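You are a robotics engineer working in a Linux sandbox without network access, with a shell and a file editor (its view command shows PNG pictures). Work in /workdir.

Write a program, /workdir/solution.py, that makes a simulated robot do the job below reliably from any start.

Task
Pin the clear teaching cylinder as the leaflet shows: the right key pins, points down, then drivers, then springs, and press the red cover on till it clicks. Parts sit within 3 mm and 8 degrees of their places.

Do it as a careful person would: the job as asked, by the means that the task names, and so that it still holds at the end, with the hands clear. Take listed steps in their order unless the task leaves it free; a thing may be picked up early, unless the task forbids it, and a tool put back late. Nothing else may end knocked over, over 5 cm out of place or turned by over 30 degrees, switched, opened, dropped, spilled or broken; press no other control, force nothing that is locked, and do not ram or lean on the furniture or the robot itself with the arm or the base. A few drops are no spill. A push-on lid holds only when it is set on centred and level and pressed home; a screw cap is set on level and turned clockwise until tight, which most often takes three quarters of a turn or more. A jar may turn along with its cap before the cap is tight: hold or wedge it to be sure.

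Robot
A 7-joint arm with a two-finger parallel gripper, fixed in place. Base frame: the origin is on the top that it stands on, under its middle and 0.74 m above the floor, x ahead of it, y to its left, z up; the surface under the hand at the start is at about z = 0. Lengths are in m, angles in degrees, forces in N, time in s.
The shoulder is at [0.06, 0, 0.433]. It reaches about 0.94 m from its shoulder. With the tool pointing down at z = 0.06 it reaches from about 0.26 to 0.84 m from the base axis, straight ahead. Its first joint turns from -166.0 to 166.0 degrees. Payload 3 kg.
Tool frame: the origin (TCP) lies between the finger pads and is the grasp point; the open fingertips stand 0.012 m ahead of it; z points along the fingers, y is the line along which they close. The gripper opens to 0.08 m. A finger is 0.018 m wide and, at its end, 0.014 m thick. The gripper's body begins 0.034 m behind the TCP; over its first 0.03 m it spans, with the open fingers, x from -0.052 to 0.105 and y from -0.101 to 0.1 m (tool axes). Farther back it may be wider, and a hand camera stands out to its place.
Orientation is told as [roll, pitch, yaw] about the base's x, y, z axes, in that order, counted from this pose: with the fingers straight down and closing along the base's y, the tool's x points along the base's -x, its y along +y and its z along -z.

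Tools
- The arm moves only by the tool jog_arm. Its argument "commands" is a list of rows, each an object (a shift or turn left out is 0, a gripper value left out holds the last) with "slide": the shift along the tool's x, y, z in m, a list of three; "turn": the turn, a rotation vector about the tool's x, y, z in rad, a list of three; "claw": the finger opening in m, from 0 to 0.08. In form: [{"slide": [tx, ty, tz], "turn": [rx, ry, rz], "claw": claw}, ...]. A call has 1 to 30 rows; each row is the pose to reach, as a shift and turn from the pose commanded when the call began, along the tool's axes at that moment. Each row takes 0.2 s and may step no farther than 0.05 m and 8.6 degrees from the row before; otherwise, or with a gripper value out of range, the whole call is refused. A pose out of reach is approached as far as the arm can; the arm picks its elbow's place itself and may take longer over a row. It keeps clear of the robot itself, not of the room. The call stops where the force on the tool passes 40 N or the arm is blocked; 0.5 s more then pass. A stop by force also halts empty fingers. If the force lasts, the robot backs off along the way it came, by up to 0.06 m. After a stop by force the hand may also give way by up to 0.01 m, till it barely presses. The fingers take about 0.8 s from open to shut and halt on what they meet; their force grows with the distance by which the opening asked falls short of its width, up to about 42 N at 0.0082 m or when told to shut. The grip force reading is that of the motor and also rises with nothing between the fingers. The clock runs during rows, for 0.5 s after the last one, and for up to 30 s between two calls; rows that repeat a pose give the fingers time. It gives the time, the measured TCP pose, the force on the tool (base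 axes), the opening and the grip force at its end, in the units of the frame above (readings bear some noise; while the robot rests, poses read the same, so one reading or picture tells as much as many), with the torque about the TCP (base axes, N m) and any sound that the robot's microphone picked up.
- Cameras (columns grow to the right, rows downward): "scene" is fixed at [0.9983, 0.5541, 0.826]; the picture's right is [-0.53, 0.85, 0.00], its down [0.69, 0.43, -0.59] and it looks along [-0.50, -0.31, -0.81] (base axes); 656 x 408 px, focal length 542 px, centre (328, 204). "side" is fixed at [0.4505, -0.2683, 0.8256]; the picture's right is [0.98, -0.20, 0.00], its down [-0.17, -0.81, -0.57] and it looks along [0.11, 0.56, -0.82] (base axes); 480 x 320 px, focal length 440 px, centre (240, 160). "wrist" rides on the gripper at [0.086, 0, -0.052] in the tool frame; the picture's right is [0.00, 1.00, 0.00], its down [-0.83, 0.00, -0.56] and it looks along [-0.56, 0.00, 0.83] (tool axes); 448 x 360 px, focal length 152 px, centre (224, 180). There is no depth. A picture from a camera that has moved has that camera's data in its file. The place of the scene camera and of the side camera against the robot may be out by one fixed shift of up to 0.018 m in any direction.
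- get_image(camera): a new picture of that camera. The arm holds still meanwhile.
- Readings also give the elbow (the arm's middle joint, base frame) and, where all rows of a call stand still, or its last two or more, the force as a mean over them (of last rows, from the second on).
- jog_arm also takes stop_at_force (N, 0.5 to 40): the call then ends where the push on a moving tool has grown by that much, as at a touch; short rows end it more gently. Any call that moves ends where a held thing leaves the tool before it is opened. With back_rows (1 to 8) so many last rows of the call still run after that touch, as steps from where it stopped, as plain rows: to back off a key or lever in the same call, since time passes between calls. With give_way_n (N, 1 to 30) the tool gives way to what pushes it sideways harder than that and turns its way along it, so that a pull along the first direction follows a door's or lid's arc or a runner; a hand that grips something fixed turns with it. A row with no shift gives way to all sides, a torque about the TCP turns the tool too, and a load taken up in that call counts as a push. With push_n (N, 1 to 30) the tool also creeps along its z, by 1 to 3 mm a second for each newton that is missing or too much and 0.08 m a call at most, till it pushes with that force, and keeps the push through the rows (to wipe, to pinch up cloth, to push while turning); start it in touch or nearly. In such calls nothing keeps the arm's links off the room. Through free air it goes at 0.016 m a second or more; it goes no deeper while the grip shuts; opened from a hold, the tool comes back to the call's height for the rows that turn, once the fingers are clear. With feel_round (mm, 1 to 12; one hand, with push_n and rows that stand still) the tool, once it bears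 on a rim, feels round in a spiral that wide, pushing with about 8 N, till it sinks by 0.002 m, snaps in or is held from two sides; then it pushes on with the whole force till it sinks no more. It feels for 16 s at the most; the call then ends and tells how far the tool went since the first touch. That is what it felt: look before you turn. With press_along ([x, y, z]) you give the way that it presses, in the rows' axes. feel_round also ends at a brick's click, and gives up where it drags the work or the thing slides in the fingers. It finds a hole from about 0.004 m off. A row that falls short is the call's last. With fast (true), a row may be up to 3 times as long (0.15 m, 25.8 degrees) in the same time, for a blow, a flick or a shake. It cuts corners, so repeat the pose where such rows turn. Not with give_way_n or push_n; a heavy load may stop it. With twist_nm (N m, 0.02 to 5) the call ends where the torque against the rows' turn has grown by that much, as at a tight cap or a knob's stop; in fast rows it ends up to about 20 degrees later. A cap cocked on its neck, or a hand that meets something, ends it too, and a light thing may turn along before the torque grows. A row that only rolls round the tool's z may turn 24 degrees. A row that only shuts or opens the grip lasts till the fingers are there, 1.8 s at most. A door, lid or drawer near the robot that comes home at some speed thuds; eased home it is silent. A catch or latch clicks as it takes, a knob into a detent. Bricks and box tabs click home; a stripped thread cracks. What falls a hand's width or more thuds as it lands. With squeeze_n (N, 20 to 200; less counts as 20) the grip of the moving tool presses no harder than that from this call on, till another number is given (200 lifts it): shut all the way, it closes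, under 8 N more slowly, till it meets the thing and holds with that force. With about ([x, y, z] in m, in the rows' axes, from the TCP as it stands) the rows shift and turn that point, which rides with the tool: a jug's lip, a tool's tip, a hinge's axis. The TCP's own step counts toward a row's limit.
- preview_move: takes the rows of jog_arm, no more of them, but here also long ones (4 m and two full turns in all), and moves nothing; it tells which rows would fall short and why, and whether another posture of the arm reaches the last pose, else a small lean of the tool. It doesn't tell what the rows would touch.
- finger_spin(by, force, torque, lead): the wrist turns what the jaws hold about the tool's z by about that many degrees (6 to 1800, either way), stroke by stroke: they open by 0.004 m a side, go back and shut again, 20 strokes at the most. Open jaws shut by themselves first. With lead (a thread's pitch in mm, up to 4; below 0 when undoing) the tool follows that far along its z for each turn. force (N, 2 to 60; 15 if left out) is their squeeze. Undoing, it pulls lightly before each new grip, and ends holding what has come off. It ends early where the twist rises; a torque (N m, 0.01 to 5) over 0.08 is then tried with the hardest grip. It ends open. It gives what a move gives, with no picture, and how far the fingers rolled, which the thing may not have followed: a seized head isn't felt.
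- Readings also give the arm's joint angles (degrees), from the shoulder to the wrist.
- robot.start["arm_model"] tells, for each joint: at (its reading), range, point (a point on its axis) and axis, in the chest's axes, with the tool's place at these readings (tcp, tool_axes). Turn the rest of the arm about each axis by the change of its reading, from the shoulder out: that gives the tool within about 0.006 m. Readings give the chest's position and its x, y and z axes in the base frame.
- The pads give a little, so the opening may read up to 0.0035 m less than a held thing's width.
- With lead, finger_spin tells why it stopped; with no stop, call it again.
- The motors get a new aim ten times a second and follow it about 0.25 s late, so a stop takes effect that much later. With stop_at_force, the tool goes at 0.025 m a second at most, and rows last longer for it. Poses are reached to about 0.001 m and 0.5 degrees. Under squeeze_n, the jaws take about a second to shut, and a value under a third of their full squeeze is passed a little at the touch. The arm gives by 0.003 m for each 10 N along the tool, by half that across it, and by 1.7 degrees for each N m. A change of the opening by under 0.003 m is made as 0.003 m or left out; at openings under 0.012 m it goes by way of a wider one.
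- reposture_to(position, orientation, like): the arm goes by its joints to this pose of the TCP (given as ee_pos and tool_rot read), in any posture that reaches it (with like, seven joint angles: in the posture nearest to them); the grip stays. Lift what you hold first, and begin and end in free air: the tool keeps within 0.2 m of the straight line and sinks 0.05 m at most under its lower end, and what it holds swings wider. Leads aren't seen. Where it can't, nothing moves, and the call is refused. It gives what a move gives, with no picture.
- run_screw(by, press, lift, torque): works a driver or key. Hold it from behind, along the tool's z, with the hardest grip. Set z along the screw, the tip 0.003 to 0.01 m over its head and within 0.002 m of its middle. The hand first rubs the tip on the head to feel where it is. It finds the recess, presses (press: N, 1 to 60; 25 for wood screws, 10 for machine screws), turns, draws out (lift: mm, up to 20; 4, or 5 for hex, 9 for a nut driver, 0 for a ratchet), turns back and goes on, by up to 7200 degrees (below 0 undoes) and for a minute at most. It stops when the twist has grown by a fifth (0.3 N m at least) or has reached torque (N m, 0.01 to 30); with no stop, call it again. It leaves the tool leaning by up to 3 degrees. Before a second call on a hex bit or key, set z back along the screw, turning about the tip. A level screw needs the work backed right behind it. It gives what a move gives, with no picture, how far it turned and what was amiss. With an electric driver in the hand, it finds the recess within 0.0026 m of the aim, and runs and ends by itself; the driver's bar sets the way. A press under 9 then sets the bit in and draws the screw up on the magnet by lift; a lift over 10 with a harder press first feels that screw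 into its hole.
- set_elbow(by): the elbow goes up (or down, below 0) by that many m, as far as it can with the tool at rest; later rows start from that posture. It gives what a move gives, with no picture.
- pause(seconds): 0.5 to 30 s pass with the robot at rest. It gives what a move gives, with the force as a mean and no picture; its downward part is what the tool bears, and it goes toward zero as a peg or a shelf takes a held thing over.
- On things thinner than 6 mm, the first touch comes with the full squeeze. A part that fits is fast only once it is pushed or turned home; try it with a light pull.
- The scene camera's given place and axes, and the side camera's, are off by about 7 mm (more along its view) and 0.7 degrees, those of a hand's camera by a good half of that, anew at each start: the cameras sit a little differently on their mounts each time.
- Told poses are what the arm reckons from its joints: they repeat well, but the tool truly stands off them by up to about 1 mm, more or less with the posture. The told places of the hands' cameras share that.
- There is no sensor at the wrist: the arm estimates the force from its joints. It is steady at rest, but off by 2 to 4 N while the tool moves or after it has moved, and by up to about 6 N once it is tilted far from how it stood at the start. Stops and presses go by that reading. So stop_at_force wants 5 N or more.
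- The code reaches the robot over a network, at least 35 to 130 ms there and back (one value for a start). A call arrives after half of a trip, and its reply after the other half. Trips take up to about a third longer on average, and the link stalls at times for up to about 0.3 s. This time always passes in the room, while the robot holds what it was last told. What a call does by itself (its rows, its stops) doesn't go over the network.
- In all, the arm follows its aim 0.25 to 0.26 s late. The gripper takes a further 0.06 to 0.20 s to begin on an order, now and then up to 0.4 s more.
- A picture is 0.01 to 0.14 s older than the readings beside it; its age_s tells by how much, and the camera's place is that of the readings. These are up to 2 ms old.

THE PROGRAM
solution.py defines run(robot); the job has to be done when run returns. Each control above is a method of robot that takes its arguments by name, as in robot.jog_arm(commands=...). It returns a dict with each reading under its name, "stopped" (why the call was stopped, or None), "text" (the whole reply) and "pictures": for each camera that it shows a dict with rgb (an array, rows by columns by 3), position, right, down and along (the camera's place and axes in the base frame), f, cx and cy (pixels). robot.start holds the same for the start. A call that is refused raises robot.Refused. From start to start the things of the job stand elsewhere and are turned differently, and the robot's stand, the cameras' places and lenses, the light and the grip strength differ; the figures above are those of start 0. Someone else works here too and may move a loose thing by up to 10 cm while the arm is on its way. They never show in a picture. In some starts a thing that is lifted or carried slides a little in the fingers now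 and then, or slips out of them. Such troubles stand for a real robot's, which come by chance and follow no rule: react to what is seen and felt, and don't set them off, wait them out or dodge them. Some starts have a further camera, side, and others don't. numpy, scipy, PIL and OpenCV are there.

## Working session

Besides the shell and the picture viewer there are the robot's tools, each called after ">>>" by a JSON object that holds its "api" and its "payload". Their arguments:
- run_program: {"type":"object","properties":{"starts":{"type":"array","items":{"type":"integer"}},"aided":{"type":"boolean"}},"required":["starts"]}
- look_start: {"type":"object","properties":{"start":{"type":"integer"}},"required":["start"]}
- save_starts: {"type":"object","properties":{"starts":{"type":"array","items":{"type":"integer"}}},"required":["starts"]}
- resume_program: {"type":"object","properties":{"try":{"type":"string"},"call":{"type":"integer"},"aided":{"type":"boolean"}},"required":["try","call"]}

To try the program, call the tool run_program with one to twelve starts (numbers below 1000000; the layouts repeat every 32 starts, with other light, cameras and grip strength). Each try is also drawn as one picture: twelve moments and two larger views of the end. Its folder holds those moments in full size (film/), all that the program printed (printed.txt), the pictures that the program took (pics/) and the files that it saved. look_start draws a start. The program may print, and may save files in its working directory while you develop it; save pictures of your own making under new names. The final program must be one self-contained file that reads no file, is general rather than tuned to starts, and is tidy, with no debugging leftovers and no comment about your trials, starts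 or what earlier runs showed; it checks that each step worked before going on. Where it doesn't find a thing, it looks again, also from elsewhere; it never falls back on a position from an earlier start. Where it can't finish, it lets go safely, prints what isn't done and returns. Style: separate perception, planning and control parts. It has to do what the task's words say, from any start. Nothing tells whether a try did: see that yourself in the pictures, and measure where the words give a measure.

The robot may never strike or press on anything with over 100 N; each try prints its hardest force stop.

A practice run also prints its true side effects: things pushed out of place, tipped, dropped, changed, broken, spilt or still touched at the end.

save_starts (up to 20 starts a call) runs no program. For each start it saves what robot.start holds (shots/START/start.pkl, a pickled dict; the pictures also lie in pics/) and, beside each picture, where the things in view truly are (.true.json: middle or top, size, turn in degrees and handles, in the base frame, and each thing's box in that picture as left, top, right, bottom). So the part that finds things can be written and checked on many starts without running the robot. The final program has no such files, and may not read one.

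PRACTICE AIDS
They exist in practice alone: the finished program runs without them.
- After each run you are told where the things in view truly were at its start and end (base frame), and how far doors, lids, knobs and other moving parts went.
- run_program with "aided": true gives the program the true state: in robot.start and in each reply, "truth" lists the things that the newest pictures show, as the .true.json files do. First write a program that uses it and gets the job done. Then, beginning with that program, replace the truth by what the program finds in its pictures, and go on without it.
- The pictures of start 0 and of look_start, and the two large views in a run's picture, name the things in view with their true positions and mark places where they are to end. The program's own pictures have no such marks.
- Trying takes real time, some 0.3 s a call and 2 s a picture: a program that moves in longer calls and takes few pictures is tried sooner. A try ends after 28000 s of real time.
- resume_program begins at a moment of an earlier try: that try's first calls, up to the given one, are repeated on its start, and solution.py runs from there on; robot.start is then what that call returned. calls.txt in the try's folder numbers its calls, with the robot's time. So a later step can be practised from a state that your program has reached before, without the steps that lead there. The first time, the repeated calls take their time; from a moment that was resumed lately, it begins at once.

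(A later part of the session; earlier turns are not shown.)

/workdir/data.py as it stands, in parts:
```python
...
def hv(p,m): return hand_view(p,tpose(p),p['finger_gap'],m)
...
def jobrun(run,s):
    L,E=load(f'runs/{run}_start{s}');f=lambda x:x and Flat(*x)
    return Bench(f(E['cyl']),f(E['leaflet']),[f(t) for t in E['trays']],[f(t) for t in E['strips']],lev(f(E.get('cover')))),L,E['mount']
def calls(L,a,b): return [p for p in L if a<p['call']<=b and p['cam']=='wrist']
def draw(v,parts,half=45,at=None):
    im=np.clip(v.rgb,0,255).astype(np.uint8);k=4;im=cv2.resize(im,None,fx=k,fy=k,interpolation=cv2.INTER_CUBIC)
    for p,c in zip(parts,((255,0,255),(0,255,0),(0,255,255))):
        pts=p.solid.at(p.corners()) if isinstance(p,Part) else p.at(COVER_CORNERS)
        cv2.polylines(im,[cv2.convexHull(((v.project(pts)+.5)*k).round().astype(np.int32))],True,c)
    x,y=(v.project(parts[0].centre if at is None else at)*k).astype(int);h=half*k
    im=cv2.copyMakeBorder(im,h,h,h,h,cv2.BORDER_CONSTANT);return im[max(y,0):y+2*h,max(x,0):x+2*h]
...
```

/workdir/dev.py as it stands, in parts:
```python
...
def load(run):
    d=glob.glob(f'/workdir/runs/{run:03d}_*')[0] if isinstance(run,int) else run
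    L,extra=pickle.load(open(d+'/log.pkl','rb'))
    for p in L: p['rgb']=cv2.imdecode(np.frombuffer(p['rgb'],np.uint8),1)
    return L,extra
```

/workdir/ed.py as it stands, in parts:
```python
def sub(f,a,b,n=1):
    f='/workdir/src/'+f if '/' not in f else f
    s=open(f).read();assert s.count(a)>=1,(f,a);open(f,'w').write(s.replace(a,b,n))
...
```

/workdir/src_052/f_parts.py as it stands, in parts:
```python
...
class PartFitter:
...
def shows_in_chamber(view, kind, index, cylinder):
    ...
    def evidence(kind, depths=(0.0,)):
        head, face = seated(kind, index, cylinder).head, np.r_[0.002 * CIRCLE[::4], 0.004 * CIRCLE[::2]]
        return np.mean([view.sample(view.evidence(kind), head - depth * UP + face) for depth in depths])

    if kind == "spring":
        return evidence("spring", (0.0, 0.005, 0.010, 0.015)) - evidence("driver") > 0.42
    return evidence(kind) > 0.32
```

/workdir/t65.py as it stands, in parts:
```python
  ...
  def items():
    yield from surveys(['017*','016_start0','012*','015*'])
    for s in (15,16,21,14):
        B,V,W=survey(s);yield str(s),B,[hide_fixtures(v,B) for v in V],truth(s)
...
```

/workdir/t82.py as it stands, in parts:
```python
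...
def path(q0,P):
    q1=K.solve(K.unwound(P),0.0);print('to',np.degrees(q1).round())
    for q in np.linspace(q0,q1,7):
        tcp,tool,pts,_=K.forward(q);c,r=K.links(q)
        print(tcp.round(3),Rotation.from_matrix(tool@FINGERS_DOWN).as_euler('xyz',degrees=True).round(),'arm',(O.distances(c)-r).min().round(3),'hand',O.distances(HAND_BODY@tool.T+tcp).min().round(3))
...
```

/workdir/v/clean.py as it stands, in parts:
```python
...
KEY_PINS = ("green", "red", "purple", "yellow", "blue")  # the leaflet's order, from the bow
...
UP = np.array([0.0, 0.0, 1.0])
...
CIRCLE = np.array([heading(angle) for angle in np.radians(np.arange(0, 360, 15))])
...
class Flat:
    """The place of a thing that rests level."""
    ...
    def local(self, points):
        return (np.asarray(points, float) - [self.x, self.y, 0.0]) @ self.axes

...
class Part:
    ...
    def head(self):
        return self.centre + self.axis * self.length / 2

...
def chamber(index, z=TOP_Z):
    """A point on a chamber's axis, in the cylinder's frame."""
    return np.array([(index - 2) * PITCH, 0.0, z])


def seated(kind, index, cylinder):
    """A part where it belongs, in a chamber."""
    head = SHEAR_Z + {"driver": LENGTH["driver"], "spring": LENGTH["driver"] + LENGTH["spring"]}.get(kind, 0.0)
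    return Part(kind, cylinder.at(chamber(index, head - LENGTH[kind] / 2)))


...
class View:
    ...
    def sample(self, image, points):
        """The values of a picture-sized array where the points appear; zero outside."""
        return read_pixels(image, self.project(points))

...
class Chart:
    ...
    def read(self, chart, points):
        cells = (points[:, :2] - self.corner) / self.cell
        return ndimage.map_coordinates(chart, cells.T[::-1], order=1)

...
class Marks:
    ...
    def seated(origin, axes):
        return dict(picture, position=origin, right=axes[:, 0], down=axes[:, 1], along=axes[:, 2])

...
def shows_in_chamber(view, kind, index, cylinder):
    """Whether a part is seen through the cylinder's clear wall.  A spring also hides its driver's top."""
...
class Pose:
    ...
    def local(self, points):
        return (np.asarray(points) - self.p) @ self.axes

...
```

```bash
cd /workdir; cat dev.py devlog.py devtrace.py | head -150; sed -n 1,267p src/b_view.py | head -130
```

```text
import glob,os,pickle,json,sys,types
src=''.join(open(f).read() for f in sorted(glob.glob('/workdir/src/*.py')))
exec(compile(src,'/workdir/v/all.py','exec'))
open('/workdir/v/all.py','w').write(src)
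from mont import mont
np.set_printoptions(precision=4,suppress=True,linewidth=160)
STARTS=[s for s in sorted(map(int,os.listdir('/workdir/shots'))) if os.path.exists(f'/workdir/shots/{s}/start.pkl')]
def shot(s): return pickle.load(open(f'/workdir/shots/{s}/start.pkl','rb'))
def truth(s):
    T={}
    for f in glob.glob(f'/workdir/shots/{s}/pics/*.true.json'):
        for t in json.load(open(f))['things']: T[(t['name'],tuple(t['centre']))]=t
    return list(T.values())
def load(run):
    d=glob.glob(f'/workdir/runs/{run:03d}_*')[0] if isinstance(run,int) else run
    L,extra=pickle.load(open(d+'/log.pkl','rb'))
    for p in L: p['rgb']=cv2.imdecode(np.frombuffer(p['rgb'],np.uint8),1)
    return L,extra


# ---- dev only ----
import pickle,re
LOG=[]
class Spy:
    def __init__(s,r):
        s._r=r; s.start=r.start; s.Refused=r.Refused; s.last=r.start; s.truth=r.start.get('truth'); s.tag=''; s.n=0
        s.f=open('spy.txt','w'); s.hard=''
    def __getattr__(s,n):
        f=getattr(s._r,n)
        def call(**kw):
            s.n+=1
            r=f(**kw)
            if r.get('truth') is not None: s.truth=r['truth']
            if n=='get_image':
                p=dict(r['pictures'][kw['camera']]); p.update(cam=kw['camera'],truth=r.get('truth'),tag=s.tag,call=s.n,**{k:s.last.get(k) for k in('ee_pos','tool_rot','finger_gap','time','joint angles')})
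                LOG.append(p); print(s.n,'img',len(LOG)-1,s.tag,file=s.f,flush=True)
            elif 'ee_pos' in r:
                s.last=r
                x=[l for l in r['text'].split('\n') if not re.match('time|ee_pos|tool_rot|force|ft_t|finger_gap|gripper_f|joint|elbow|chest|mean f|hardest|stops so',l)]
                h=' '.join(l for l in r['text'].split('\n') if re.match('hardest|stops so',l))
                if h!=s.hard: x.append('HARD '+h); s.hard=h
                print(s.n,n[:3],s.tag,r['time'],r['ee_pos'],r['tool_rot'],r['force'],r['finger_gap'],r['joint angles'],{k:v for k,v in kw.items() if k not in('commands','press_along')} or '',*[l[:90] for l in x],file=s.f,flush=True)
            return r
        return call
def save_log(extra=None):
    for p in LOG:
        if not isinstance(p['rgb'],bytes): p['rgb']=cv2.imencode('.png',p['rgb'])[1].tobytes()
    pickle.dump((LOG,extra),open('log.pkl','wb'))


import functools,traceback
OUT=open('out.txt','w');EX={}
def fmt(x):
    if isinstance(x,Part): return '%s%s(%s %.2f)'%(x.kind,'' if x.stands else '_%.0f'%np.degrees(np.arctan2(x.axis[1],x.axis[0]))+('' if x.lies else '^%.0f'%np.degrees(np.arcsin(x.axis[2])))+'?'*int(x.is_doubtful),' '.join('%.1f'%v for v in x.centre*1e3),x.score)
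    if isinstance(x,Option): return ('roll' if x.stroke else 'pinch' if x.is_pinch else 'opt')+'[%s %s g%.0f]'%(fmt(x.part),fmt(x.pose),x.gap*1e3)
    if isinstance(x,Pose): return 'P(%s|%.0f %.0f %.0f)'%(' '.join('%.1f'%v for v in x.p*1e3),*np.degrees([x.yaw,x.pitch,x.roll]))
    if isinstance(x,Flat): return 'F(%.1f %.1f %.1f)'%(x.x*1e3,x.y*1e3,np.degrees(x.yaw))
    if isinstance(x,Solid): return 'S(%s|%s)'%(' '.join('%.1f'%v for v in x.centre*1e3),' '.join('%.1f'%v for v in Rotation.from_matrix(x.axes).as_euler('xyz',degrees=True)))
    if isinstance(x,(list,tuple)): return '['+' '.join(map(fmt,x))+']' if len(x)<4 and not any(isinstance(y,dict) for y in x) else '[%d]'%len(x)
    if isinstance(x,(View,Bench)): return ''
    if isinstance(x,float): return '%.4f'%x
    return str(x)[:60]
def say(*a): print(*a,file=OUT,flush=True)
DEPTH=[];QUIET=('release',)
def trace(cls,name,spy,quiet=False):
    f=getattr(cls,name)
    @functools.wraps(f)
    def g(self,*a,**k):
        DEPTH.append(name);spy.tag='/'.join(DEPTH);n=spy.n
        try: r=f(self,*a,**k)
        finally: DEPTH.pop();spy.tag='/'.join(DEPTH)
        if not(quiet and (r or name in QUIET or DEPTH[-1:]==['lower'])): say(' '*len(DEPTH)+name,'#%d-%d'%(n,spy.n),*map(fmt,a[:0 if name in('bear_down','see_held_cover') else 9]),'->',fmt(r),*EXTRA.get(name,lambda *_:())(self,spy,a,r))
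        return r
    setattr(cls,name,g)
def near_truth(spy,p):
    T=spy.truth or []
    if not T: return None
    return min(T,key=lambda t:np.linalg.norm(np.array(t['centre'])-p))
def x_app(j,spy,a,r):
    t=r and near_truth(spy,r.part.centre)
    return ('err',((r.part.centre-t['centre'])@r.pose.axes*1e3).round(1),t['name'][:6]) if t else ()
def x_sur(j,spy,a,r):
    b=j.bench;f=lambda p:p and (f(p.flat) if isinstance(p,Solid) else (p.x,p.y,p.yaw))
    EX.update(mount=j.arm.mount,cyl=f(b.cylinder),leaflet=f(b.leaflet),trays=[f(t) for t in b.trays],strips=[f(t) for t in b.strips]);EX.setdefault('cover',f(b.cover))
    return [fmt(b.cylinder),fmt(b.cover),len(b.trays),len(b.strips),*map(fmt,b.parts)]
def x_cyl(j,spy,a,r):
    T=[t for t in spy.truth or [] if t['centre'][2]>.135 and j.arm.gap<.016]
    return [fmt(j.bench.cylinder),*['inhand %s tilt %s'%((j.arm.pose.local(t['centre'])*1e3).round(1),t['tilt']) for t in T]]
def x_arm(arm,spy,a,r): return [fmt(arm.pose),arm.reading['force'],re.sub('stopped in row .*?: |the force on the tool changed.*|; the comm.*','',str(arm.reading['stopped']))[:70]]
def tcover(spy):
    T=[t for t in spy.truth or [] if 'cover' in t['name']]
    return ['true %s yaw %s tilt %s z %s'%(t['centre'],t['yaw'],t['tilt'],t['foot_top_z']) for t in T]
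def x_cov(j,spy,a,r): return [fmt(j.bench.cover)]+tcover(spy)
def x_held(j,spy,a,r):
    s=j.arm.pose.carrying(r);c=j.bench.cylinder
    return ['same'*(r is a[0]),'on cyl',fmt(Solid(c.local(s.centre),c.axes.T@s.axes)),fmt(s)]+tcover(spy)
EXTRA=dict(approach_cover=x_cov,find_cover=x_cov,drag_cover=x_cov,see_held_cover=x_held,centre_on=x_arm,bear_down=x_arm,approach=x_app,survey=x_sur,check_cylinder=x_cyl,feel_round=x_arm,lower=x_arm,move=x_arm)
def setup(robot):
    spy=Spy(robot)
    for n,f in list(vars(Job).items()):
        if callable(f) and n not in('__init__','planner','holds','work','candidates','wanted','is_ready'): trace(Job,n,spy,n in('travel','rise','choose','lift','release','hover'))
    trace(Arm,'bear_down',spy);trace(Arm,'lower',spy,True);trace(Arm,'move',spy,True)
    return spy
def dev_run(robot,main):
    spy=setup(robot)
    try: main(spy)
    except Exception: say(traceback.format_exc());print(traceback.format_exc()[-600:])
    finally: save_log(EX)
# =============================================================================
# Perception
# =============================================================================

def read_pixels(image, pixels):
    """An image's values at fractional pixels; zero outside it."""
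    pixels = np.atleast_2d(np.clip(pixels, -10, 1e4)).astype(np.float32)
    rows = pixels.reshape(-1, *pixels.shape[-2:])
    values = cv2.remap(image, rows[..., 0], rows[..., 1], cv2.INTER_LINEAR)
    return values.reshape(pixels.shape[:-1] + image.shape[2:])


class View:
    """A picture with its camera.  `mount` corrects the told place and axes."""

    def __init__(self, picture, mount=None, hidden=None):
        self.rgb = np.ascontiguousarray(picture["rgb"], dtype=np.float32)
        u, _, vt = np.linalg.svd(np.array([picture[k] for k in ("right", "down", "along")]).T)
        self.told = np.array(picture["position"], float), u @ vt
        self.f = picture["f"]
        self.centre = np.array([picture["cx"], picture["cy"]]) - 0.5
        self.free = np.ones(self.rgb.shape[:2], np.float32)
        if hidden is not None:
            self.free[hidden] = 0.0
        self.set_mount(np.zeros(6) if mount is None else mount)

    def set_mount(self, mount):
        origin, axes = self.told
        self.origin = origin + axes @ mount[:3]
        self.axes = axes @ Rotation.from_rotvec(mount[3:]).as_matrix()

    def project(self, points):
        local = (np.asarray(points) - self.origin) @ self.axes
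        return local[..., :2] / np.maximum(local[..., 2:], 1e-4) * self.f + self.centre

    def rays(self, pixels):
        xy = (np.asarray(pixels, float) - self.centre) / self.f
        return np.concatenate([xy, np.ones_like(xy[..., :1])], -1) @ self.axes.T

    def on_level(self, pixels, z):
        rays = self.rays(pixels)
        return self.origin + rays * (z - self.origin[2]) / np.minimum(rays[..., 2:], -1e-3)

    def scale(self, point):
        """Pixels for each metre at a point."""
        return self.f / max((point - self.origin) @ self.axes[:, 2], 1e-3)

    def sample(self, image, points):
        """The values of a picture-sized array where the points appear; zero outside."""
        return read_pixels(image, self.project(points))

    def sees(self, points):
        return self.sample(self.free, points) > 0.99

    def hide(self, points):
        """Mask the part of the picture that a convex thing with these corners takes up."""
        depths = (points - self.origin) @ self.axes[:, 2] - 0.01
        cuts = [a + (b - a) * da / (da - db)
                for (a, da), (b, db) in itertools.combinations(zip(points, depths), 2) if da * db < 0]
        corners = np.array(list(points[depths > 0]) + cuts)
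        if len(corners) > 2:
            cv2.fillConvexPoly(self.free, cv2.convexHull(np.round(self.project(corners)).astype(np.int32)), 0.0)

    @property
    def white(self):
        return self.rgb.min(2)

    @property
    def grey(self):
        return self.rgb.mean(2)

    @property
    def brass(self):
        return self.rgb @ np.array([0.7, 0.3, -1.0], np.float32)

    @cached_property
    def tint(self):
        """Colour as a plane vector: its direction is the hue, its length the saturation."""
        tint = self.rgb @ np.float32([[1, 0], [-0.5, 0.866], [-0.5, -0.866]])
        grey = self.grey
        levels, sample = grey[self.free > 0][::5], tint[self.free > 0][::5]
        bands = np.array_split(np.argsort(levels), 6)[:5]
        for channel in (0, 1):  # most things are grey: take off the cast that they have at each brightness
            tint[..., channel] -= np.interp(grey, [np.median(levels[band]) for band in bands],
                                            [np.median(sample[band, channel]) for band in bands])
        return tint / (self.rgb.max(2, keepdims=True) + 10)

    @cached_property
    def wire(self):
        """High where thin dark and bright lines lie close together, as in a spring."""
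        tone, disc = np.log(self.grey + 10), cv2.getStructuringElement(cv2.MORPH_ELLIPSE, (5, 5))
        lines = cv2.morphologyEx(tone, cv2.MORPH_CLOSE, disc) - cv2.morphologyEx(tone, cv2.MORPH_OPEN, disc)
        grain = np.median(lines[self.free > 0])
        return np.tanh(np.maximum(blur(lines, 0.6) - grain, 0) / (0.06 + 2.5 * grain))

    def evidence(self, kind):
        """From 0 to 1, how much each pixel looks like a part of that kind."""
        if kind == "spring":
            return self.wire
        along, across = np.moveaxis(self.tint @ turn("z", np.radians(HUE[kind]))[:2, :2], 2, 0)
        return np.tanh(np.maximum(along - 0.7 * np.abs(across), 0) / 0.3).astype(np.float32)


def blur(image, sigma):
    return cv2.GaussianBlur(image, (0, 0), sigma)


class Chart:
    """A square patch of a level plane, on which pictures are laid out as seen from above."""

    def __init__(self, centre, half, cell):
        self.cell = cell
        self.corner = np.asarray(centre[:2]) - half
        steps = np.arange(int(2 * half / cell) + 1) * cell
        self.x, self.y = np.meshgrid(self.corner[0] + steps, self.corner[1] + steps)

    def points(self, z):
        return np.stack([self.x, self.y, np.full_like(self.x, z)], -1)

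    def lay_out(self, view, image, z):
        return view.sample(image, self.points(z))

    def read(self, chart, points):
        cells = (points[:, :2] - self.corner) / self.cell
        return ndimage.map_coordinates(chart, cells.T[::-1], order=1)

    def mean_over(self, chart, local, yaw):
        """At each cell, the chart's mean over a pattern of points turned by yaw."""
        cells = np.round((local @ turn("z", yaw).T)[:, :2] / self.cell).astype(int)
        reach = np.abs(cells).max()
```

```bash
cd /workdir; cat > t120.py <<'E'
from data import *
B,L,m=jobrun('053',174)
print([ (p['call'],p['cam']) for p in L if 160<p['call']<=192])
p=calls(L,190,191)[0];v=hv(p,m)
cy=Flat(.4453,.2823,np.radians(44.9))
print(v.origin,p['ee_pos'],p['tool_rot'])
pt=seated('driver',1,cy)
a=draw(v,[pt],60)
full_=cv2.resize(np.clip(v.rgb,0,255).astype(np.uint8),None,fx=480/360,fy=480/360)
cv2.imwrite('v/a.png',np.hstack([full_,a])[:,:,::-1])
E
python3 t120.py
```

```text
[(169, 'wrist'), (171, 'wrist'), (173, 'wrist'), (176, 'wrist'), (178, 'wrist'), (180, 'wrist'), (184, 'wrist'), (186, 'wrist'), (190, 'wrist'), (191, 'wrist')]
[0.2974 0.1407 0.2479] [0.3617, 0.0924, 0.2004] [0.0, -0.1, -40.3]
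```

View /workdir/v/a.png

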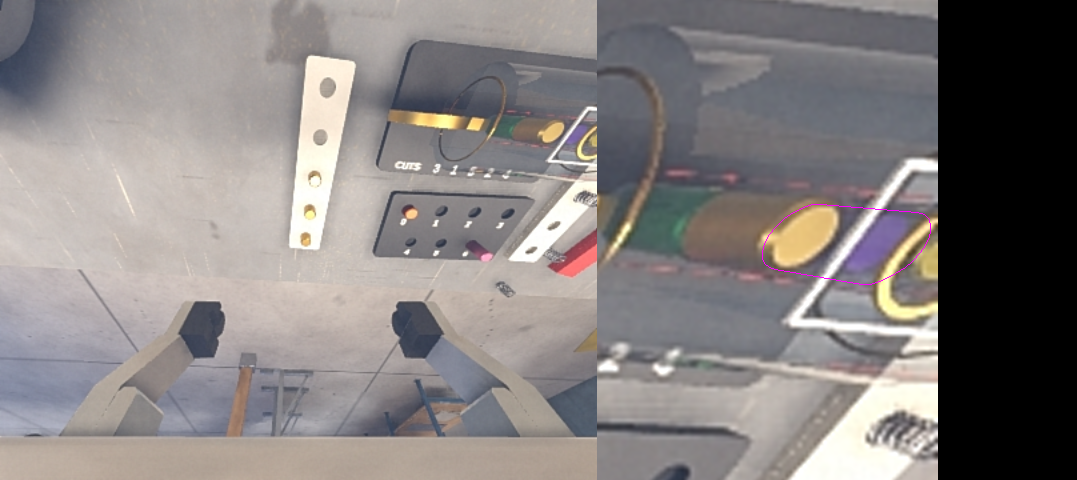

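```bash
cd /workdir; cat > t121.py <<'E'
from data import *
import re
rows=[]
for d in sorted(glob.glob('runs/05[0-3]_start*')+glob.glob('runs/04[6-9]_start*')):
    if not os.path.exists(d+'/log.pkl') or not os.path.exists(d+'/out.txt'): continue
    txt=open(d+'/out.txt').read().split('\n')
    try: L,E=load(d)
    except Exception: continue
    if not E or 'mount' not in E: continue
    byc={p['call']:p for p in L}
    cyl=None;pend=[]
    for l in txt:
        m=re.match(r'\s*check_cylinder #(\d+)-\d+\s+-> None F\(([-\d. ]+)\)',l)
        if m:
            x=list(map(float,m[2].split()));pend.append((int(m[1]),Flat(x[0]/1e3,x[1]/1e3,np.radians(x[2]))))
        m=re.match(r'\s*is_in #(\d+)-(\d+) (\w+) (\d) -> (\w+)',l)
        if m:
            a,b=int(m[1]),int(m[2])
            for k,(c,cy) in enumerate([q for q in pend if a<q[0]<=b]):
                v=hv(byc[c],E['mount']);kind,i=m[3],int(m[4])
                s=cy.local(v.origin)-chamber(i,seated(kind,i,cy).head[2])
                rows.append((d,c,k,kind,i,m[5],shows_in_chamber(v,kind,i,cy),s*1e3))
print(len(rows))
S=np.array([r[-1] for r in rows]);ang=np.degrees(np.arctan2(np.abs(S[:,0]),np.abs(S[:,1])))
print(np.histogram(ang,np.arange(0,100,10))[0])
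for r,a in zip(rows,ang):
    if a>20 or not r[6] or np.linalg.norm(r[-1])>220: print(*r[:-1],r[-1].round(),round(a))
E
python3 t121.py
```

```text
386
[374   1   0   0   0   0   0   0  11]
runs/047_start132 164 0 green 0 True False [ -3. -35. 196.] 5
runs/047_start144 153 0 driver 0 True False [ -4.  67. 142.] 4
runs/047_start144 277 0 spring 1 True False [ -5. -19. 148.] 14
runs/053_start168 253 0 driver 4 False False [-242.   14.  145.] 87
runs/053_start168 257 1 driver 4 False False [ -2.  89. 105.] 1
runs/053_start168 305 0 driver 4 False False [-242.   13.  145.] 87
runs/053_start168 309 1 driver 4 False False [ -2.  89. 104.] 1
runs/053_start168 359 0 driver 4 False False [-242.   14.  145.] 87
runs/053_start168 363 1 driver 4 False False [ -2.  90. 105.] 2
runs/053_start168 410 0 driver 4 False False [-242.   14.  145.] 87
runs/053_start168 414 1 driver 4 False False [ -2.  89. 104.] 1
runs/053_start168 461 0 driver 4 False False [-241.   14.  144.] 87
runs/053_start168 465 1 driver 4 False False [ -2.  89. 105.] 2
runs/053_start168 513 0 driver 4 False False [-243.   14.  145.] 87
runs/053_start168 516 1 driver 4 False False [ -2.  89. 105.] 1
runs/053_start168 567 0 driver 4 False False [-242.   15.  145.] 86
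runs/053_start168 570 1 driver 4 False False [ -3.  89. 105.] 2
runs/053_start168 619 0 driver 4 False False [-242.   14.  145.] 87
runs/053_start168 623 1 driver 4 False False [ -2.  89. 105.] 2
runs/053_start168 670 0 driver 4 False False [-241.   14.  145.] 87
runs/053_start168 674 1 driver 4 False False [ -3.  90. 105.] 2
runs/053_start168 722 0 driver 4 False False [-242.   15.  145.] 87
runs/053_start168 725 1 driver 4 False False [ -2.  89. 105.] 1
runs/053_start174 191 0 driver 1 True True [-184.    4.  145.] 89
```

```bash
cd /workdir; grep -n "40 N" runs/053_start179/out.txt | cut -c1-200; grep -n "HARD" runs/053_start179/spy.txt | cut -c1-330 | head -20; sed -n 1,426p src/n_plan.py | grep -n "def over_chamber" -A22
```

```text
11:  bear_down #59-60 -> False P(414.6 253.2 140.8|135 0 0) [0.1, 0.5, 0.1] the force on the tool passed its limit at 40 N (the readings are from 
21:  bear_down #75-76 -> False P(430.4 268.4 145.8|135 0 0) [0.0, -2.3, 3.7] the force on the tool passed its limit at 40 N (the readings are from 
22:   move #76-77 P(430.4 268.4 180.0|135 0 0) -> False P(430.1 268.1 142.1|135 0 -0) [-2.1, 0.4, 3.0] the force on the tool passed its limit at 40 N (the readings are from 
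25:  lower #78-79 P(430.5 267.4 152.5|135 0 0) -> False P(429.4 267.8 140.4|135 0 -0) [-1.6, 0.5, 1.1] the force on the tool passed its limit at 40 N (the readings are from 
26:  lower #79-80 P(430.5 267.4 141.5|135 0 0) -> False P(429.6 268.0 140.5|135 0 -0) [-1.4, 1.0, 0.1] the force on the tool passed its limit at 40 N (the readings are from 
27:  bear_down #80-81 -> False P(429.5 267.9 140.6|135 0 -0) [-0.9, 0.2, -0.3] the force on the tool passed its limit at 40 N (the readings are from 
37:  bear_down #100-101 -> False P(443.3 281.8 140.5|136 -0 -0) [-0.6, -0.4, 1.4] the force on the tool passed its limit at 40 N (the readings are from 
47:  bear_down #116-117 -> False P(457.0 297.7 140.4|135 0 -0) [0.0, 0.9, 0.7] the force on the tool passed its limit at 40 N (the readings are from 
57:  bear_down #136-137 -> False P(474.4 312.9 140.1|135 0 0) [-1.4, -0.1, 2.3] the force on the tool passed its limit at 40 N (the readings are from 
60:60 jog fill/insert/bear_down 123.2 [0.4146, 0.2532, 0.1408] [0.2, 0.4, 134.7] [0.1, 0.5, 0.1] 0.0134 [33.1, 19.4, 1.8, 147.8, -4.3, 13.1, -95.7] {'push_n': 6, 'feel_round': 4} the tool went since the first touch: [-0.001, -0.0007, -0.0096] stopped in row 3: the force on the tool passed its limit at 40 N (the readings are from
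76:76 jog fill/insert/bear_down 145.5 [0.4304, 0.2684, 0.1458] [0.0, 0.1, 134.7] [0.0, -2.3, 3.7] 0.0137 [32.2, 20.4, 3.0, 144.1, -4.1, 15.6, -95.7] {'push_n': 6, 'feel_round': 4} the tool went since the first touch: [0.0001, 0.0, 0.0002] stopped in row 3: the force on the tool passed its limit at 40 N (the readings are from af 
77:77 jog fill/insert/rise/move 146.2 [0.4301, 0.2681, 0.1421] [-0.2, 0.2, 134.6] [-2.1, 0.4, 3.0] 0.0134 [32.5, 21.0, 2.7, 144.2, -4.4, 14.7, -95.4]  stopped in row 1: the force on the tool passed its limit at 40 N (the readings are from af HARD stops so far: 3, the hardest at 40 N
79:79 jog fill/insert/lower/move 147.1 [0.4294, 0.2678, 0.1404] [-0.1, 0.1, 134.7] [-1.6, 0.5, 1.1] 0.0132 [32.5, 21.2, 2.7, 144.2, -4.3, 14.5, -95.5] {'stop_at_force': 7} stopped in row 2: the force on the tool passed its limit at 40 N (the readings are from af HARD stops so far: 4, the hardest at 40 N
80:80 jog fill/insert/lower/move 148.0 [0.4296, 0.268, 0.1405] [-0.2, 0.2, 134.7] [-1.4, 1.0, 0.1] 0.0132 [32.6, 21.2, 2.6, 144.2, -4.4, 14.5, -95.4] {'stop_at_force': 5} stopped in row 2: the force on the tool passed its limit at 40 N (the readings are from af HARD stops so far: 5, the hardest at 40 N
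81:81 jog fill/insert/bear_down 149.1 [0.4295, 0.2679, 0.1406] [-0.2, 0.2, 134.7] [-0.9, 0.2, -0.3] 0.0134 [32.5, 21.2, 2.6, 144.2, -4.4, 14.5, -95.4] {'push_n': 6, 'feel_round': 5} stopped in row 3: the force on the tool passed its limit at 40 N (the readings are from af HARD stops so far: 6, the hardest at 40 N
101:101 jog fill/insert/bear_down 180.0 [0.4433, 0.2818, 0.1405] [-0.1, -0.1, 135.7] [-0.6, -0.4, 1.4] 0.0137 [33.8, 23.0, 2.1, 140.5, -2.3, 16.5, -97.8] {'push_n': 6, 'feel_round': 4} the tool went since the first touch: [-0.0012, -0.0005, -0.0157] stopped in row 3: the force on the tool passed its limit at 40 N (the readings a
117:117 jog fill/insert/bear_down 202.7 [0.457, 0.2977, 0.1404] [-0.1, 0.0, 135.2] [0.0, 0.9, 0.7] 0.0134 [33.5, 24.9, 2.8, 136.6, -3.5, 18.5, -95.9] {'push_n': 6, 'feel_round': 4} the tool went since the first touch: [-0.0013, 0.0001, -0.0074] stopped in row 3: the force on the tool passed its limit at 40 N (the readings are fr
137:137 jog fill/insert/bear_down 235.3 [0.4744, 0.3129, 0.1401] [0.2, 0.0, 135.1] [-1.4, -0.1, 2.3] 0.0134 [34.4, 27.2, 2.3, 131.9, -3.0, 21.2, -95.9] {'push_n': 6, 'feel_round': 4} the tool went since the first touch: [0.0007, 0.0006, 0.0] stopped in row 3: the force on the tool passed its limit at 40 N (the readings are from 
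399:    def over_chamber(self, index, held, near):
400-        """The pose that stands a held part (in the tool's frame) upright on a chamber's mouth."""
401-        cylinder, options = self.bench.cylinder, []
402-        pitch = np.arctan2(held.axis[0], -held.axis[2])
403-        for side, swing in itertools.product((-1, 1), np.radians([0, -20, 20, -40, 40, -60, 60])):
404-            pose = Pose(UP, cylinder.yaw + side * np.pi / 2 + swing, pitch)
405-            option = self.option(pose.placing(held.foot, cylinder.at(chamber(index))), 0.024, abs(swing))
406-            options.append(replace(option, cost=option.cost + 0.1 * abs(option.pose.yaw - near.yaw)))
407-        best = self.best(options)
408-        return best and best.pose
409-
410-    def route(self, start, goal, load=SMALL_LOAD):
411-        """Poses to pass in free air, from above one pose to above another; None if no way is found."""
412-        start, goal = way_up(start)[-1], goal.at_height(max(TRAVEL_Z, goal.p[2]))
413-        halfway = Pose((start.p + goal.p) / 2, (start.yaw + goal.yaw) / 2, (start.pitch + goal.pitch) / 2)
414-        detours = [[], [halfway.moved(0.05 * heading(self.kinematics.bearing(halfway.p)))]]
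415-        for height in (0.23, 0.30):
416-            up, down = start.at_height(max(height, start.p[2])), goal.at_height(max(height, goal.p[2]))
417-            central = replace(halfway, p=self.bench.cylinder.at([0, -0.04, height]))
418-            detours += [[up, down], [central], [replace(start, p=central.p), replace(goal, p=central.p)]]
419-        for detour in detours:
420-            stops = [start] + detour + [goal]
421-            if all(self.obstacles.clearance(pose.at(np.r_[HAND_BODY, load])) > 0.008 and self.reaches(pose, -0.1)
```

```bash
cd /workdir; cp -r src src_053; cat > e3.py <<'E'
from ed import *
sub('f_parts','''        return np.mean([view.sample(view.evidence(kind), head - depth * UP + face) for depth in depths])

    if kind == "spring":''','''        return np.mean([view.sample(view.evidence(kind), head - depth * UP + face) for depth in depths])

    sight = cylinder.local(view.origin) - chamber(index)
    if abs(sight[0]) > 0.5 * abs(sight[1]) or np.linalg.norm(sight) > 0.17:
        return False  # from along the row or from afar, the brass rings and other parts get in the way
    if kind == "spring":''')
E
cat ed.py; python3 e3.py; tail -18 src/f_parts.py; python3 t121.py | tail -30 | cut -c1-120
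```

```text
def sub(f,a,b,n=1):
    f='/workdir/src/'+f if '/' not in f else f
    s=open(f).read();assert s.count(a)>=1,(f,a);open(f,'w').write(s.replace(a,b,n))
def cut(f,a,b,new):
    f='/workdir/src/'+f if '/' not in f else f
    s=open(f).read();i=s.index(a);j=s.index(b,i) if b else len(s);open(f,'w').write(s[:i]+new+s[j:])
        fit = near_fit
    if is_foot_hidden(views[-1], part, bench):  # then the nearest view can't tell how far off the part is
        away = unit((part.centre - views[-1].origin) * [1, 1, 0])
        fit = fit.moved(away * ((PartFitter(views[:1], part.kind).refine(part, 0.002).centre - fit.centre) @ away))
    return point_first(views, replace(fit, score=max(part.score, near_fit.score)))


def shows_in_chamber(view, kind, index, cylinder):
    """Whether a part is seen through the cylinder's clear wall.  A spring also hides its driver's top."""
    def evidence(kind, depths=(0.0,)):
        head, face = seated(kind, index, cylinder).head, np.r_[0.002 * CIRCLE[::4], 0.004 * CIRCLE[::2]]
        return np.mean([view.sample(view.evidence(kind), head - depth * UP + face) for depth in depths])

    if kind == "spring":
        return evidence("spring", (0.0, 0.005, 0.010, 0.015)) - evidence("driver") > 0.42
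    return evidence(kind) > 0.32


386
[374   1   0   0   0   0   0   0  11]
runs/047_start132 164 0 green 0 True False [ -3. -35. 196.] 5
runs/047_start144 153 0 driver 0 True False [ -4.  67. 142.] 4
runs/047_start144 277 0 spring 1 True False [ -5. -19. 148.] 14
runs/053_start168 253 0 driver 4 False False [-242.   14.  145.] 87
runs/053_start168 257 1 driver 4 False False [ -2.  89. 105.] 1
runs/053_start168 305 0 driver 4 False False [-242.   13.  145.] 87
runs/053_start168 309 1 driver 4 False False [ -2.  89. 104.] 1
runs/053_start168 359 0 driver 4 False False [-242.   14.  145.] 87
runs/053_start168 363 1 driver 4 False False [ -2.  90. 105.] 2
runs/053_start168 410 0 driver 4 False False [-242.   14.  145.] 87
runs/053_start168 414 1 driver 4 False False [ -2.  89. 104.] 1
runs/053_start168 461 0 driver 4 False False [-241.   14.  144.] 87
runs/053_start168 465 1 driver 4 False False [ -2.  89. 105.] 2
runs/053_start168 513 0 driver 4 False False [-243.   14.  145.] 87
runs/053_start168 516 1 driver 4 False False [ -2.  89. 105.] 1
runs/053_start168 567 0 driver 4 False False [-242.   15.  145.] 86
runs/053_start168 570 1 driver 4 False False [ -3.  89. 105.] 2
runs/053_start168 619 0 driver 4 False False [-242.   14.  145.] 87
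runs/053_start168 623 1 driver 4 False False [ -2.  89. 105.] 2
runs/053_start168 670 0 driver 4 False False [-241.   14.  145.] 87
runs/053_start168 674 1 driver 4 False False [ -3.  90. 105.] 2
runs/053_start168 722 0 driver 4 False False [-242.   15.  145.] 87
runs/053_start168 725 1 driver 4 False False [ -2.  89. 105.] 1
runs/053_start174 191 0 driver 1 True True [-184.    4.  145.] 89Traceback (most recent call last):
  File "/workdir/e3.py", line 2, in <module>
    sub('f_parts','''        return np.mean([view.sample(view.evidence(kind), head - depth * UP + face) for depth in depths])
    ~~~^^^^^^^^^^^^^^^^^^^^^^^^^^^^^^^^^^^^^^^^^^^^^^^^^^^^^^^^^^^^^^^^^^^^^^^^^^^^^^^^^^^^^^^^^^^^^^^^^^^^^^^^^^^^^^^^^^^^^^
    
    
    ...<4 lines>...
            return False  # from along the row or from afar, the brass rings and other parts get in the way
            ^^^^^^^^^^^^^^^^^^^^^^^^^^^^^^^^^^^^^^^^^^^^^^^^^^^^^^^^^^^^^^^^^^^^^^^^^^^^^^^^^^^^^^^^^^^^^^^
        if kind == "spring":''')
        ^^^^^^^^^^^^^^^^^^^^^^^^
  File "/workdir/ed.py", line 3, in sub
    s=open(f).read();assert s.count(a)>=1,(f,a);open(f,'w').write(s.replace(a,b,n))
      ~~~~^^^
FileNotFoundError: [Errno 2] No such file or directory: '/workdir/src/f_parts'
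```

```bash
cd /workdir; sed -i "s/sub('f_parts',/sub('f_parts.py',/" e3.py; python3 e3.py; tail -16 src/f_parts.py; cat > t122.py <<'E'
from data import *
import re
def ev(view,kind,index,cylinder):
    def evidence(kind, depths=(0.0,)):
        head, face = seated(kind, index, cylinder).head, np.r_[0.002 * CIRCLE[::4], 0.004 * CIRCLE[::2]]
        return np.mean([view.sample(view.evidence(kind), head - depth * UP + face) for depth in depths])
    return evidence("spring", (0.0, 0.005, 0.010, 0.015)) - evidence("driver") if kind=='spring' else evidence(kind)
POS={};NEG={};chg=0;n=0
for d in sorted(glob.glob('runs/05[0-3]_start*')+glob.glob('runs/04[0-9]_start*')):
    if not os.path.exists(d+'/log.pkl') or not os.path.exists(d+'/out.txt') or d.endswith(('174','168')): continue
    txt=open(d+'/out.txt').read().split('\n')
    try: L,E=load(d)
    except Exception: continue
    if not E or 'mount' not in E: continue
    byc={p['call']:p for p in L}
    pend=[]
    for l in txt:
        m=re.match(r'\s*check_cylinder #(\d+)-\d+\s+-> None F\(([-\d. ]+)\)',l)
        if m:
            x=list(map(float,m[2].split()));pend.append((int(m[1]),Flat(x[0]/1e3,x[1]/1e3,np.radians(x[2]))))
        m=re.match(r'\s*is_in #(\d+)-(\d+) (\w+) (\d) -> True',l)
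        if m:
            a,b=int(m[1]),int(m[2]);c,cy=[q for q in pend if a<q[0]<=b][-1]
            v=hv(byc[c],E['mount']);kind,i=m[3],int(m[4]);n+=1
            if not shows_in_chamber(v,kind,i,cy): chg+=1;print('now False',d,c,kind,i)
            k='key' if kind in KEY_PINS else kind
            POS.setdefault(k,[]).append(ev(v,kind,i,cy))
            nxt={'key':'driver','driver':'spring'}.get(k)
            if nxt: NEG.setdefault(nxt+' same chamber',[]).append(ev(v,nxt,i,cy))
            if i<4: NEG.setdefault(k+' next',[]).append(ev(v,KEY_PINS[i+1] if k=='key' else k,i+1,cy))
print(n,chg)
for k,v in POS.items(): print('pos',k,len(v),np.percentile(v,[0,2,10,50]).round(2))
for k,v in NEG.items(): print('neg',k,len(v),np.percentile(v,[50,90,98,100]).round(2))
E
python3 t122.py
```

```text
def shows_in_chamber(view, kind, index, cylinder):
    """Whether a part is seen through the cylinder's clear wall.  A spring also hides its driver's top."""
    def evidence(kind, depths=(0.0,)):
        head, face = seated(kind, index, cylinder).head, np.r_[0.002 * CIRCLE[::4], 0.004 * CIRCLE[::2]]
        return np.mean([view.sample(view.evidence(kind), head - depth * UP + face) for depth in depths])

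    sight = cylinder.local(view.origin) - chamber(index)
    if abs(sight[0]) > 0.5 * abs(sight[1]) or np.linalg.norm(sight) > 0.17:
        return False  # from along the row or from afar, the brass rings and other parts get in the way
    if kind == "spring":
        return evidence("spring", (0.0, 0.005, 0.010, 0.015)) - evidence("driver") > 0.42
    return evidence(kind) > 0.32


444 0
pos key 150 [0.42 0.69 0.72 0.83]
pos driver 149 [0.37 0.41 0.54 0.64]
pos spring 145 [0.46 0.61 0.73 0.92]
neg driver same chamber 150 [0.   0.11 0.22 0.26]
neg key next 120 [0.01 0.08 0.16 0.18]
neg spring same chamber 149 [-0.1   0.14  0.34  0.4 ]
neg driver next 120 [0.01 0.16 0.46 0.8 ]
neg spring next 116 [-0.15  0.09  0.21  0.26]
```

```bash
cd /workdir; sed -e "s/^print(n,chg)/cv2.imwrite('v\/a.png',np.vstack([np.hstack((IM+[IM[0]*0]*8)[k:k+4]) for k in (0,4)])[:,:,::-1]);sys.exit()/" -e "s/^POS={}/IM=[];POS={}/" -e "s/^            nxt=/            if k=='driver' and i<4 and ev(v,k,i+1,cy)>.27: print(d,c,i+1,ev(v,k,i+1,cy));IM.append(draw(v,[seated(k,i+1,cy)],40))\n            nxt=/" t122.py > t123.py; python3 t123.py
```

```text
runs/047_start133 191 3 0.3311845
runs/047_start139 156 1 0.46315303
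runs/049_start24 185 3 0.7894034
runs/051_start24 206 3 0.39095086
runs/053_start166 229 3 0.45785904
runs/053_start170 153 1 0.42162263
runs/053_start178 190 3 0.29576802
runs/053_start184 187 3 0.8016979
```

View /workdir/v/a.png

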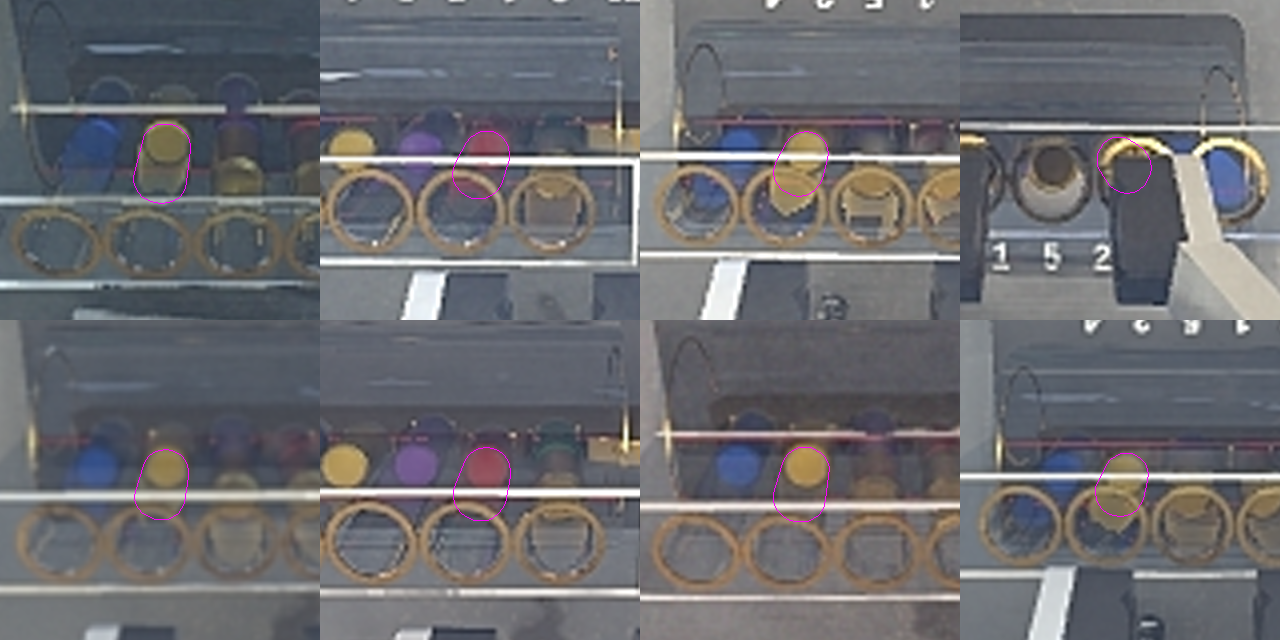

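```bash
cd /workdir; sed -e "s/^print(n,chg)/pickle.dump(RW,open('v\/rw.pkl','wb'));sys.exit()/" -e "s/^POS={}/RW=[];POS={}/" -e "s/^            nxt=/            s=cy.local(v.origin)-chamber(i);RW.append((k,i,s[2]\/abs(s[1]),ev(v,kind,i,cy),ev(v,'driver',i,cy),ev(v,k,i+1,cy) if i<4 and k!='key' else np.nan,ev(v,'spring',i,cy)))\n            nxt=/" t122.py > t124.py; python3 t124.py; python3 - <<'E'
import pickle,numpy as np
R=pickle.load(open('/workdir/v/rw.pkl','rb'))
for lo,hi in((0,.9),(.9,1.1),(1.1,1.3),(1.3,1.6),(1.6,2.5),(2.5,99)):
    S=[r for r in R if lo<=r[2]<hi]
    f=lambda x:(len(x),np.nanpercentile(x,[0,50,95,100]).round(2).tolist()) if len(x) and not np.isnan(x).all() else None
    print(lo,hi,len(S))
    print('   driver pos',f([r[3] for r in S if r[0]=='driver']),'neg same',f([r[4] for r in S if r[0]=='key']),'neg next',f([r[5] for r in S if r[0]=='driver']))
    print('   spring pos',f([r[3] for r in S if r[0]=='spring']),'neg same',f([r[6] for r in S if r[0]=='driver']),'neg next',f([r[5] for r in S if r[0]=='spring']))
E
```

```text
0 0.9 13
   driver pos (6, [0.37, 0.62, 0.69, 0.69]) neg same None neg next (6, [0.0, 0.0, 0.0, 0.0])
   spring pos (7, [0.52, 0.92, 0.97, 0.99]) neg same (6, [-0.36, -0.16, 0.28, 0.34]) neg next (7, [-0.51, -0.07, 0.09, 0.1])
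0.9 1.1 53
   driver pos (6, [0.6, 0.63, 0.73, 0.74]) neg same (34, [0.0, 0.0, 0.01, 0.05]) neg next (6, [0.0, 0.0, 0.01, 0.01])
   spring pos (13, [0.6, 0.95, 0.99, 1.0]) neg same (6, [-0.21, -0.06, 0.06, 0.08]) neg next (13, [-0.24, -0.03, 0.2, 0.22])
1.1 1.3 332
   driver pos (108, [0.53, 0.66, 0.78, 0.8]) neg same (114, [0.0, 0.0, 0.16, 0.26]) neg next (108, [0.0, 0.01, 0.13, 0.33])
   spring pos (110, [0.61, 0.92, 0.98, 1.0]) neg same (108, [-0.47, -0.14, 0.09, 0.17]) neg next (110, [-0.37, -0.17, -0.02, 0.26])
1.3 1.6 27
   driver pos (17, [0.39, 0.52, 0.66, 0.74]) neg same (1, [0.22, 0.22, 0.22, 0.22]) neg next (17, [0.0, 0.06, 0.24, 0.3])
   spring pos (9, [0.66, 0.8, 0.95, 0.96]) neg same (17, [-0.05, 0.14, 0.37, 0.4]) neg next (9, [-0.05, 0.11, 0.21, 0.22])
1.6 2.5 7
   driver pos (6, [0.42, 0.52, 0.67, 0.69]) neg same None neg next (6, [0.13, 0.42, 0.46, 0.46])
   spring pos (1, [0.74, 0.74, 0.74, 0.74]) neg same (6, [-0.2, 0.14, 0.31, 0.31]) neg next None
2.5 99 7
   driver pos (6, [0.62, 0.8, 0.86, 0.86]) neg same None neg next (6, [0.03, 0.24, 0.8, 0.8])
   spring pos (1, [0.46, 0.46, 0.46, 0.46]) neg same (6, [-0.34, -0.16, -0.01, -0.0]) neg next (1, [0.13, 0.13, 0.13, 0.13])
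```

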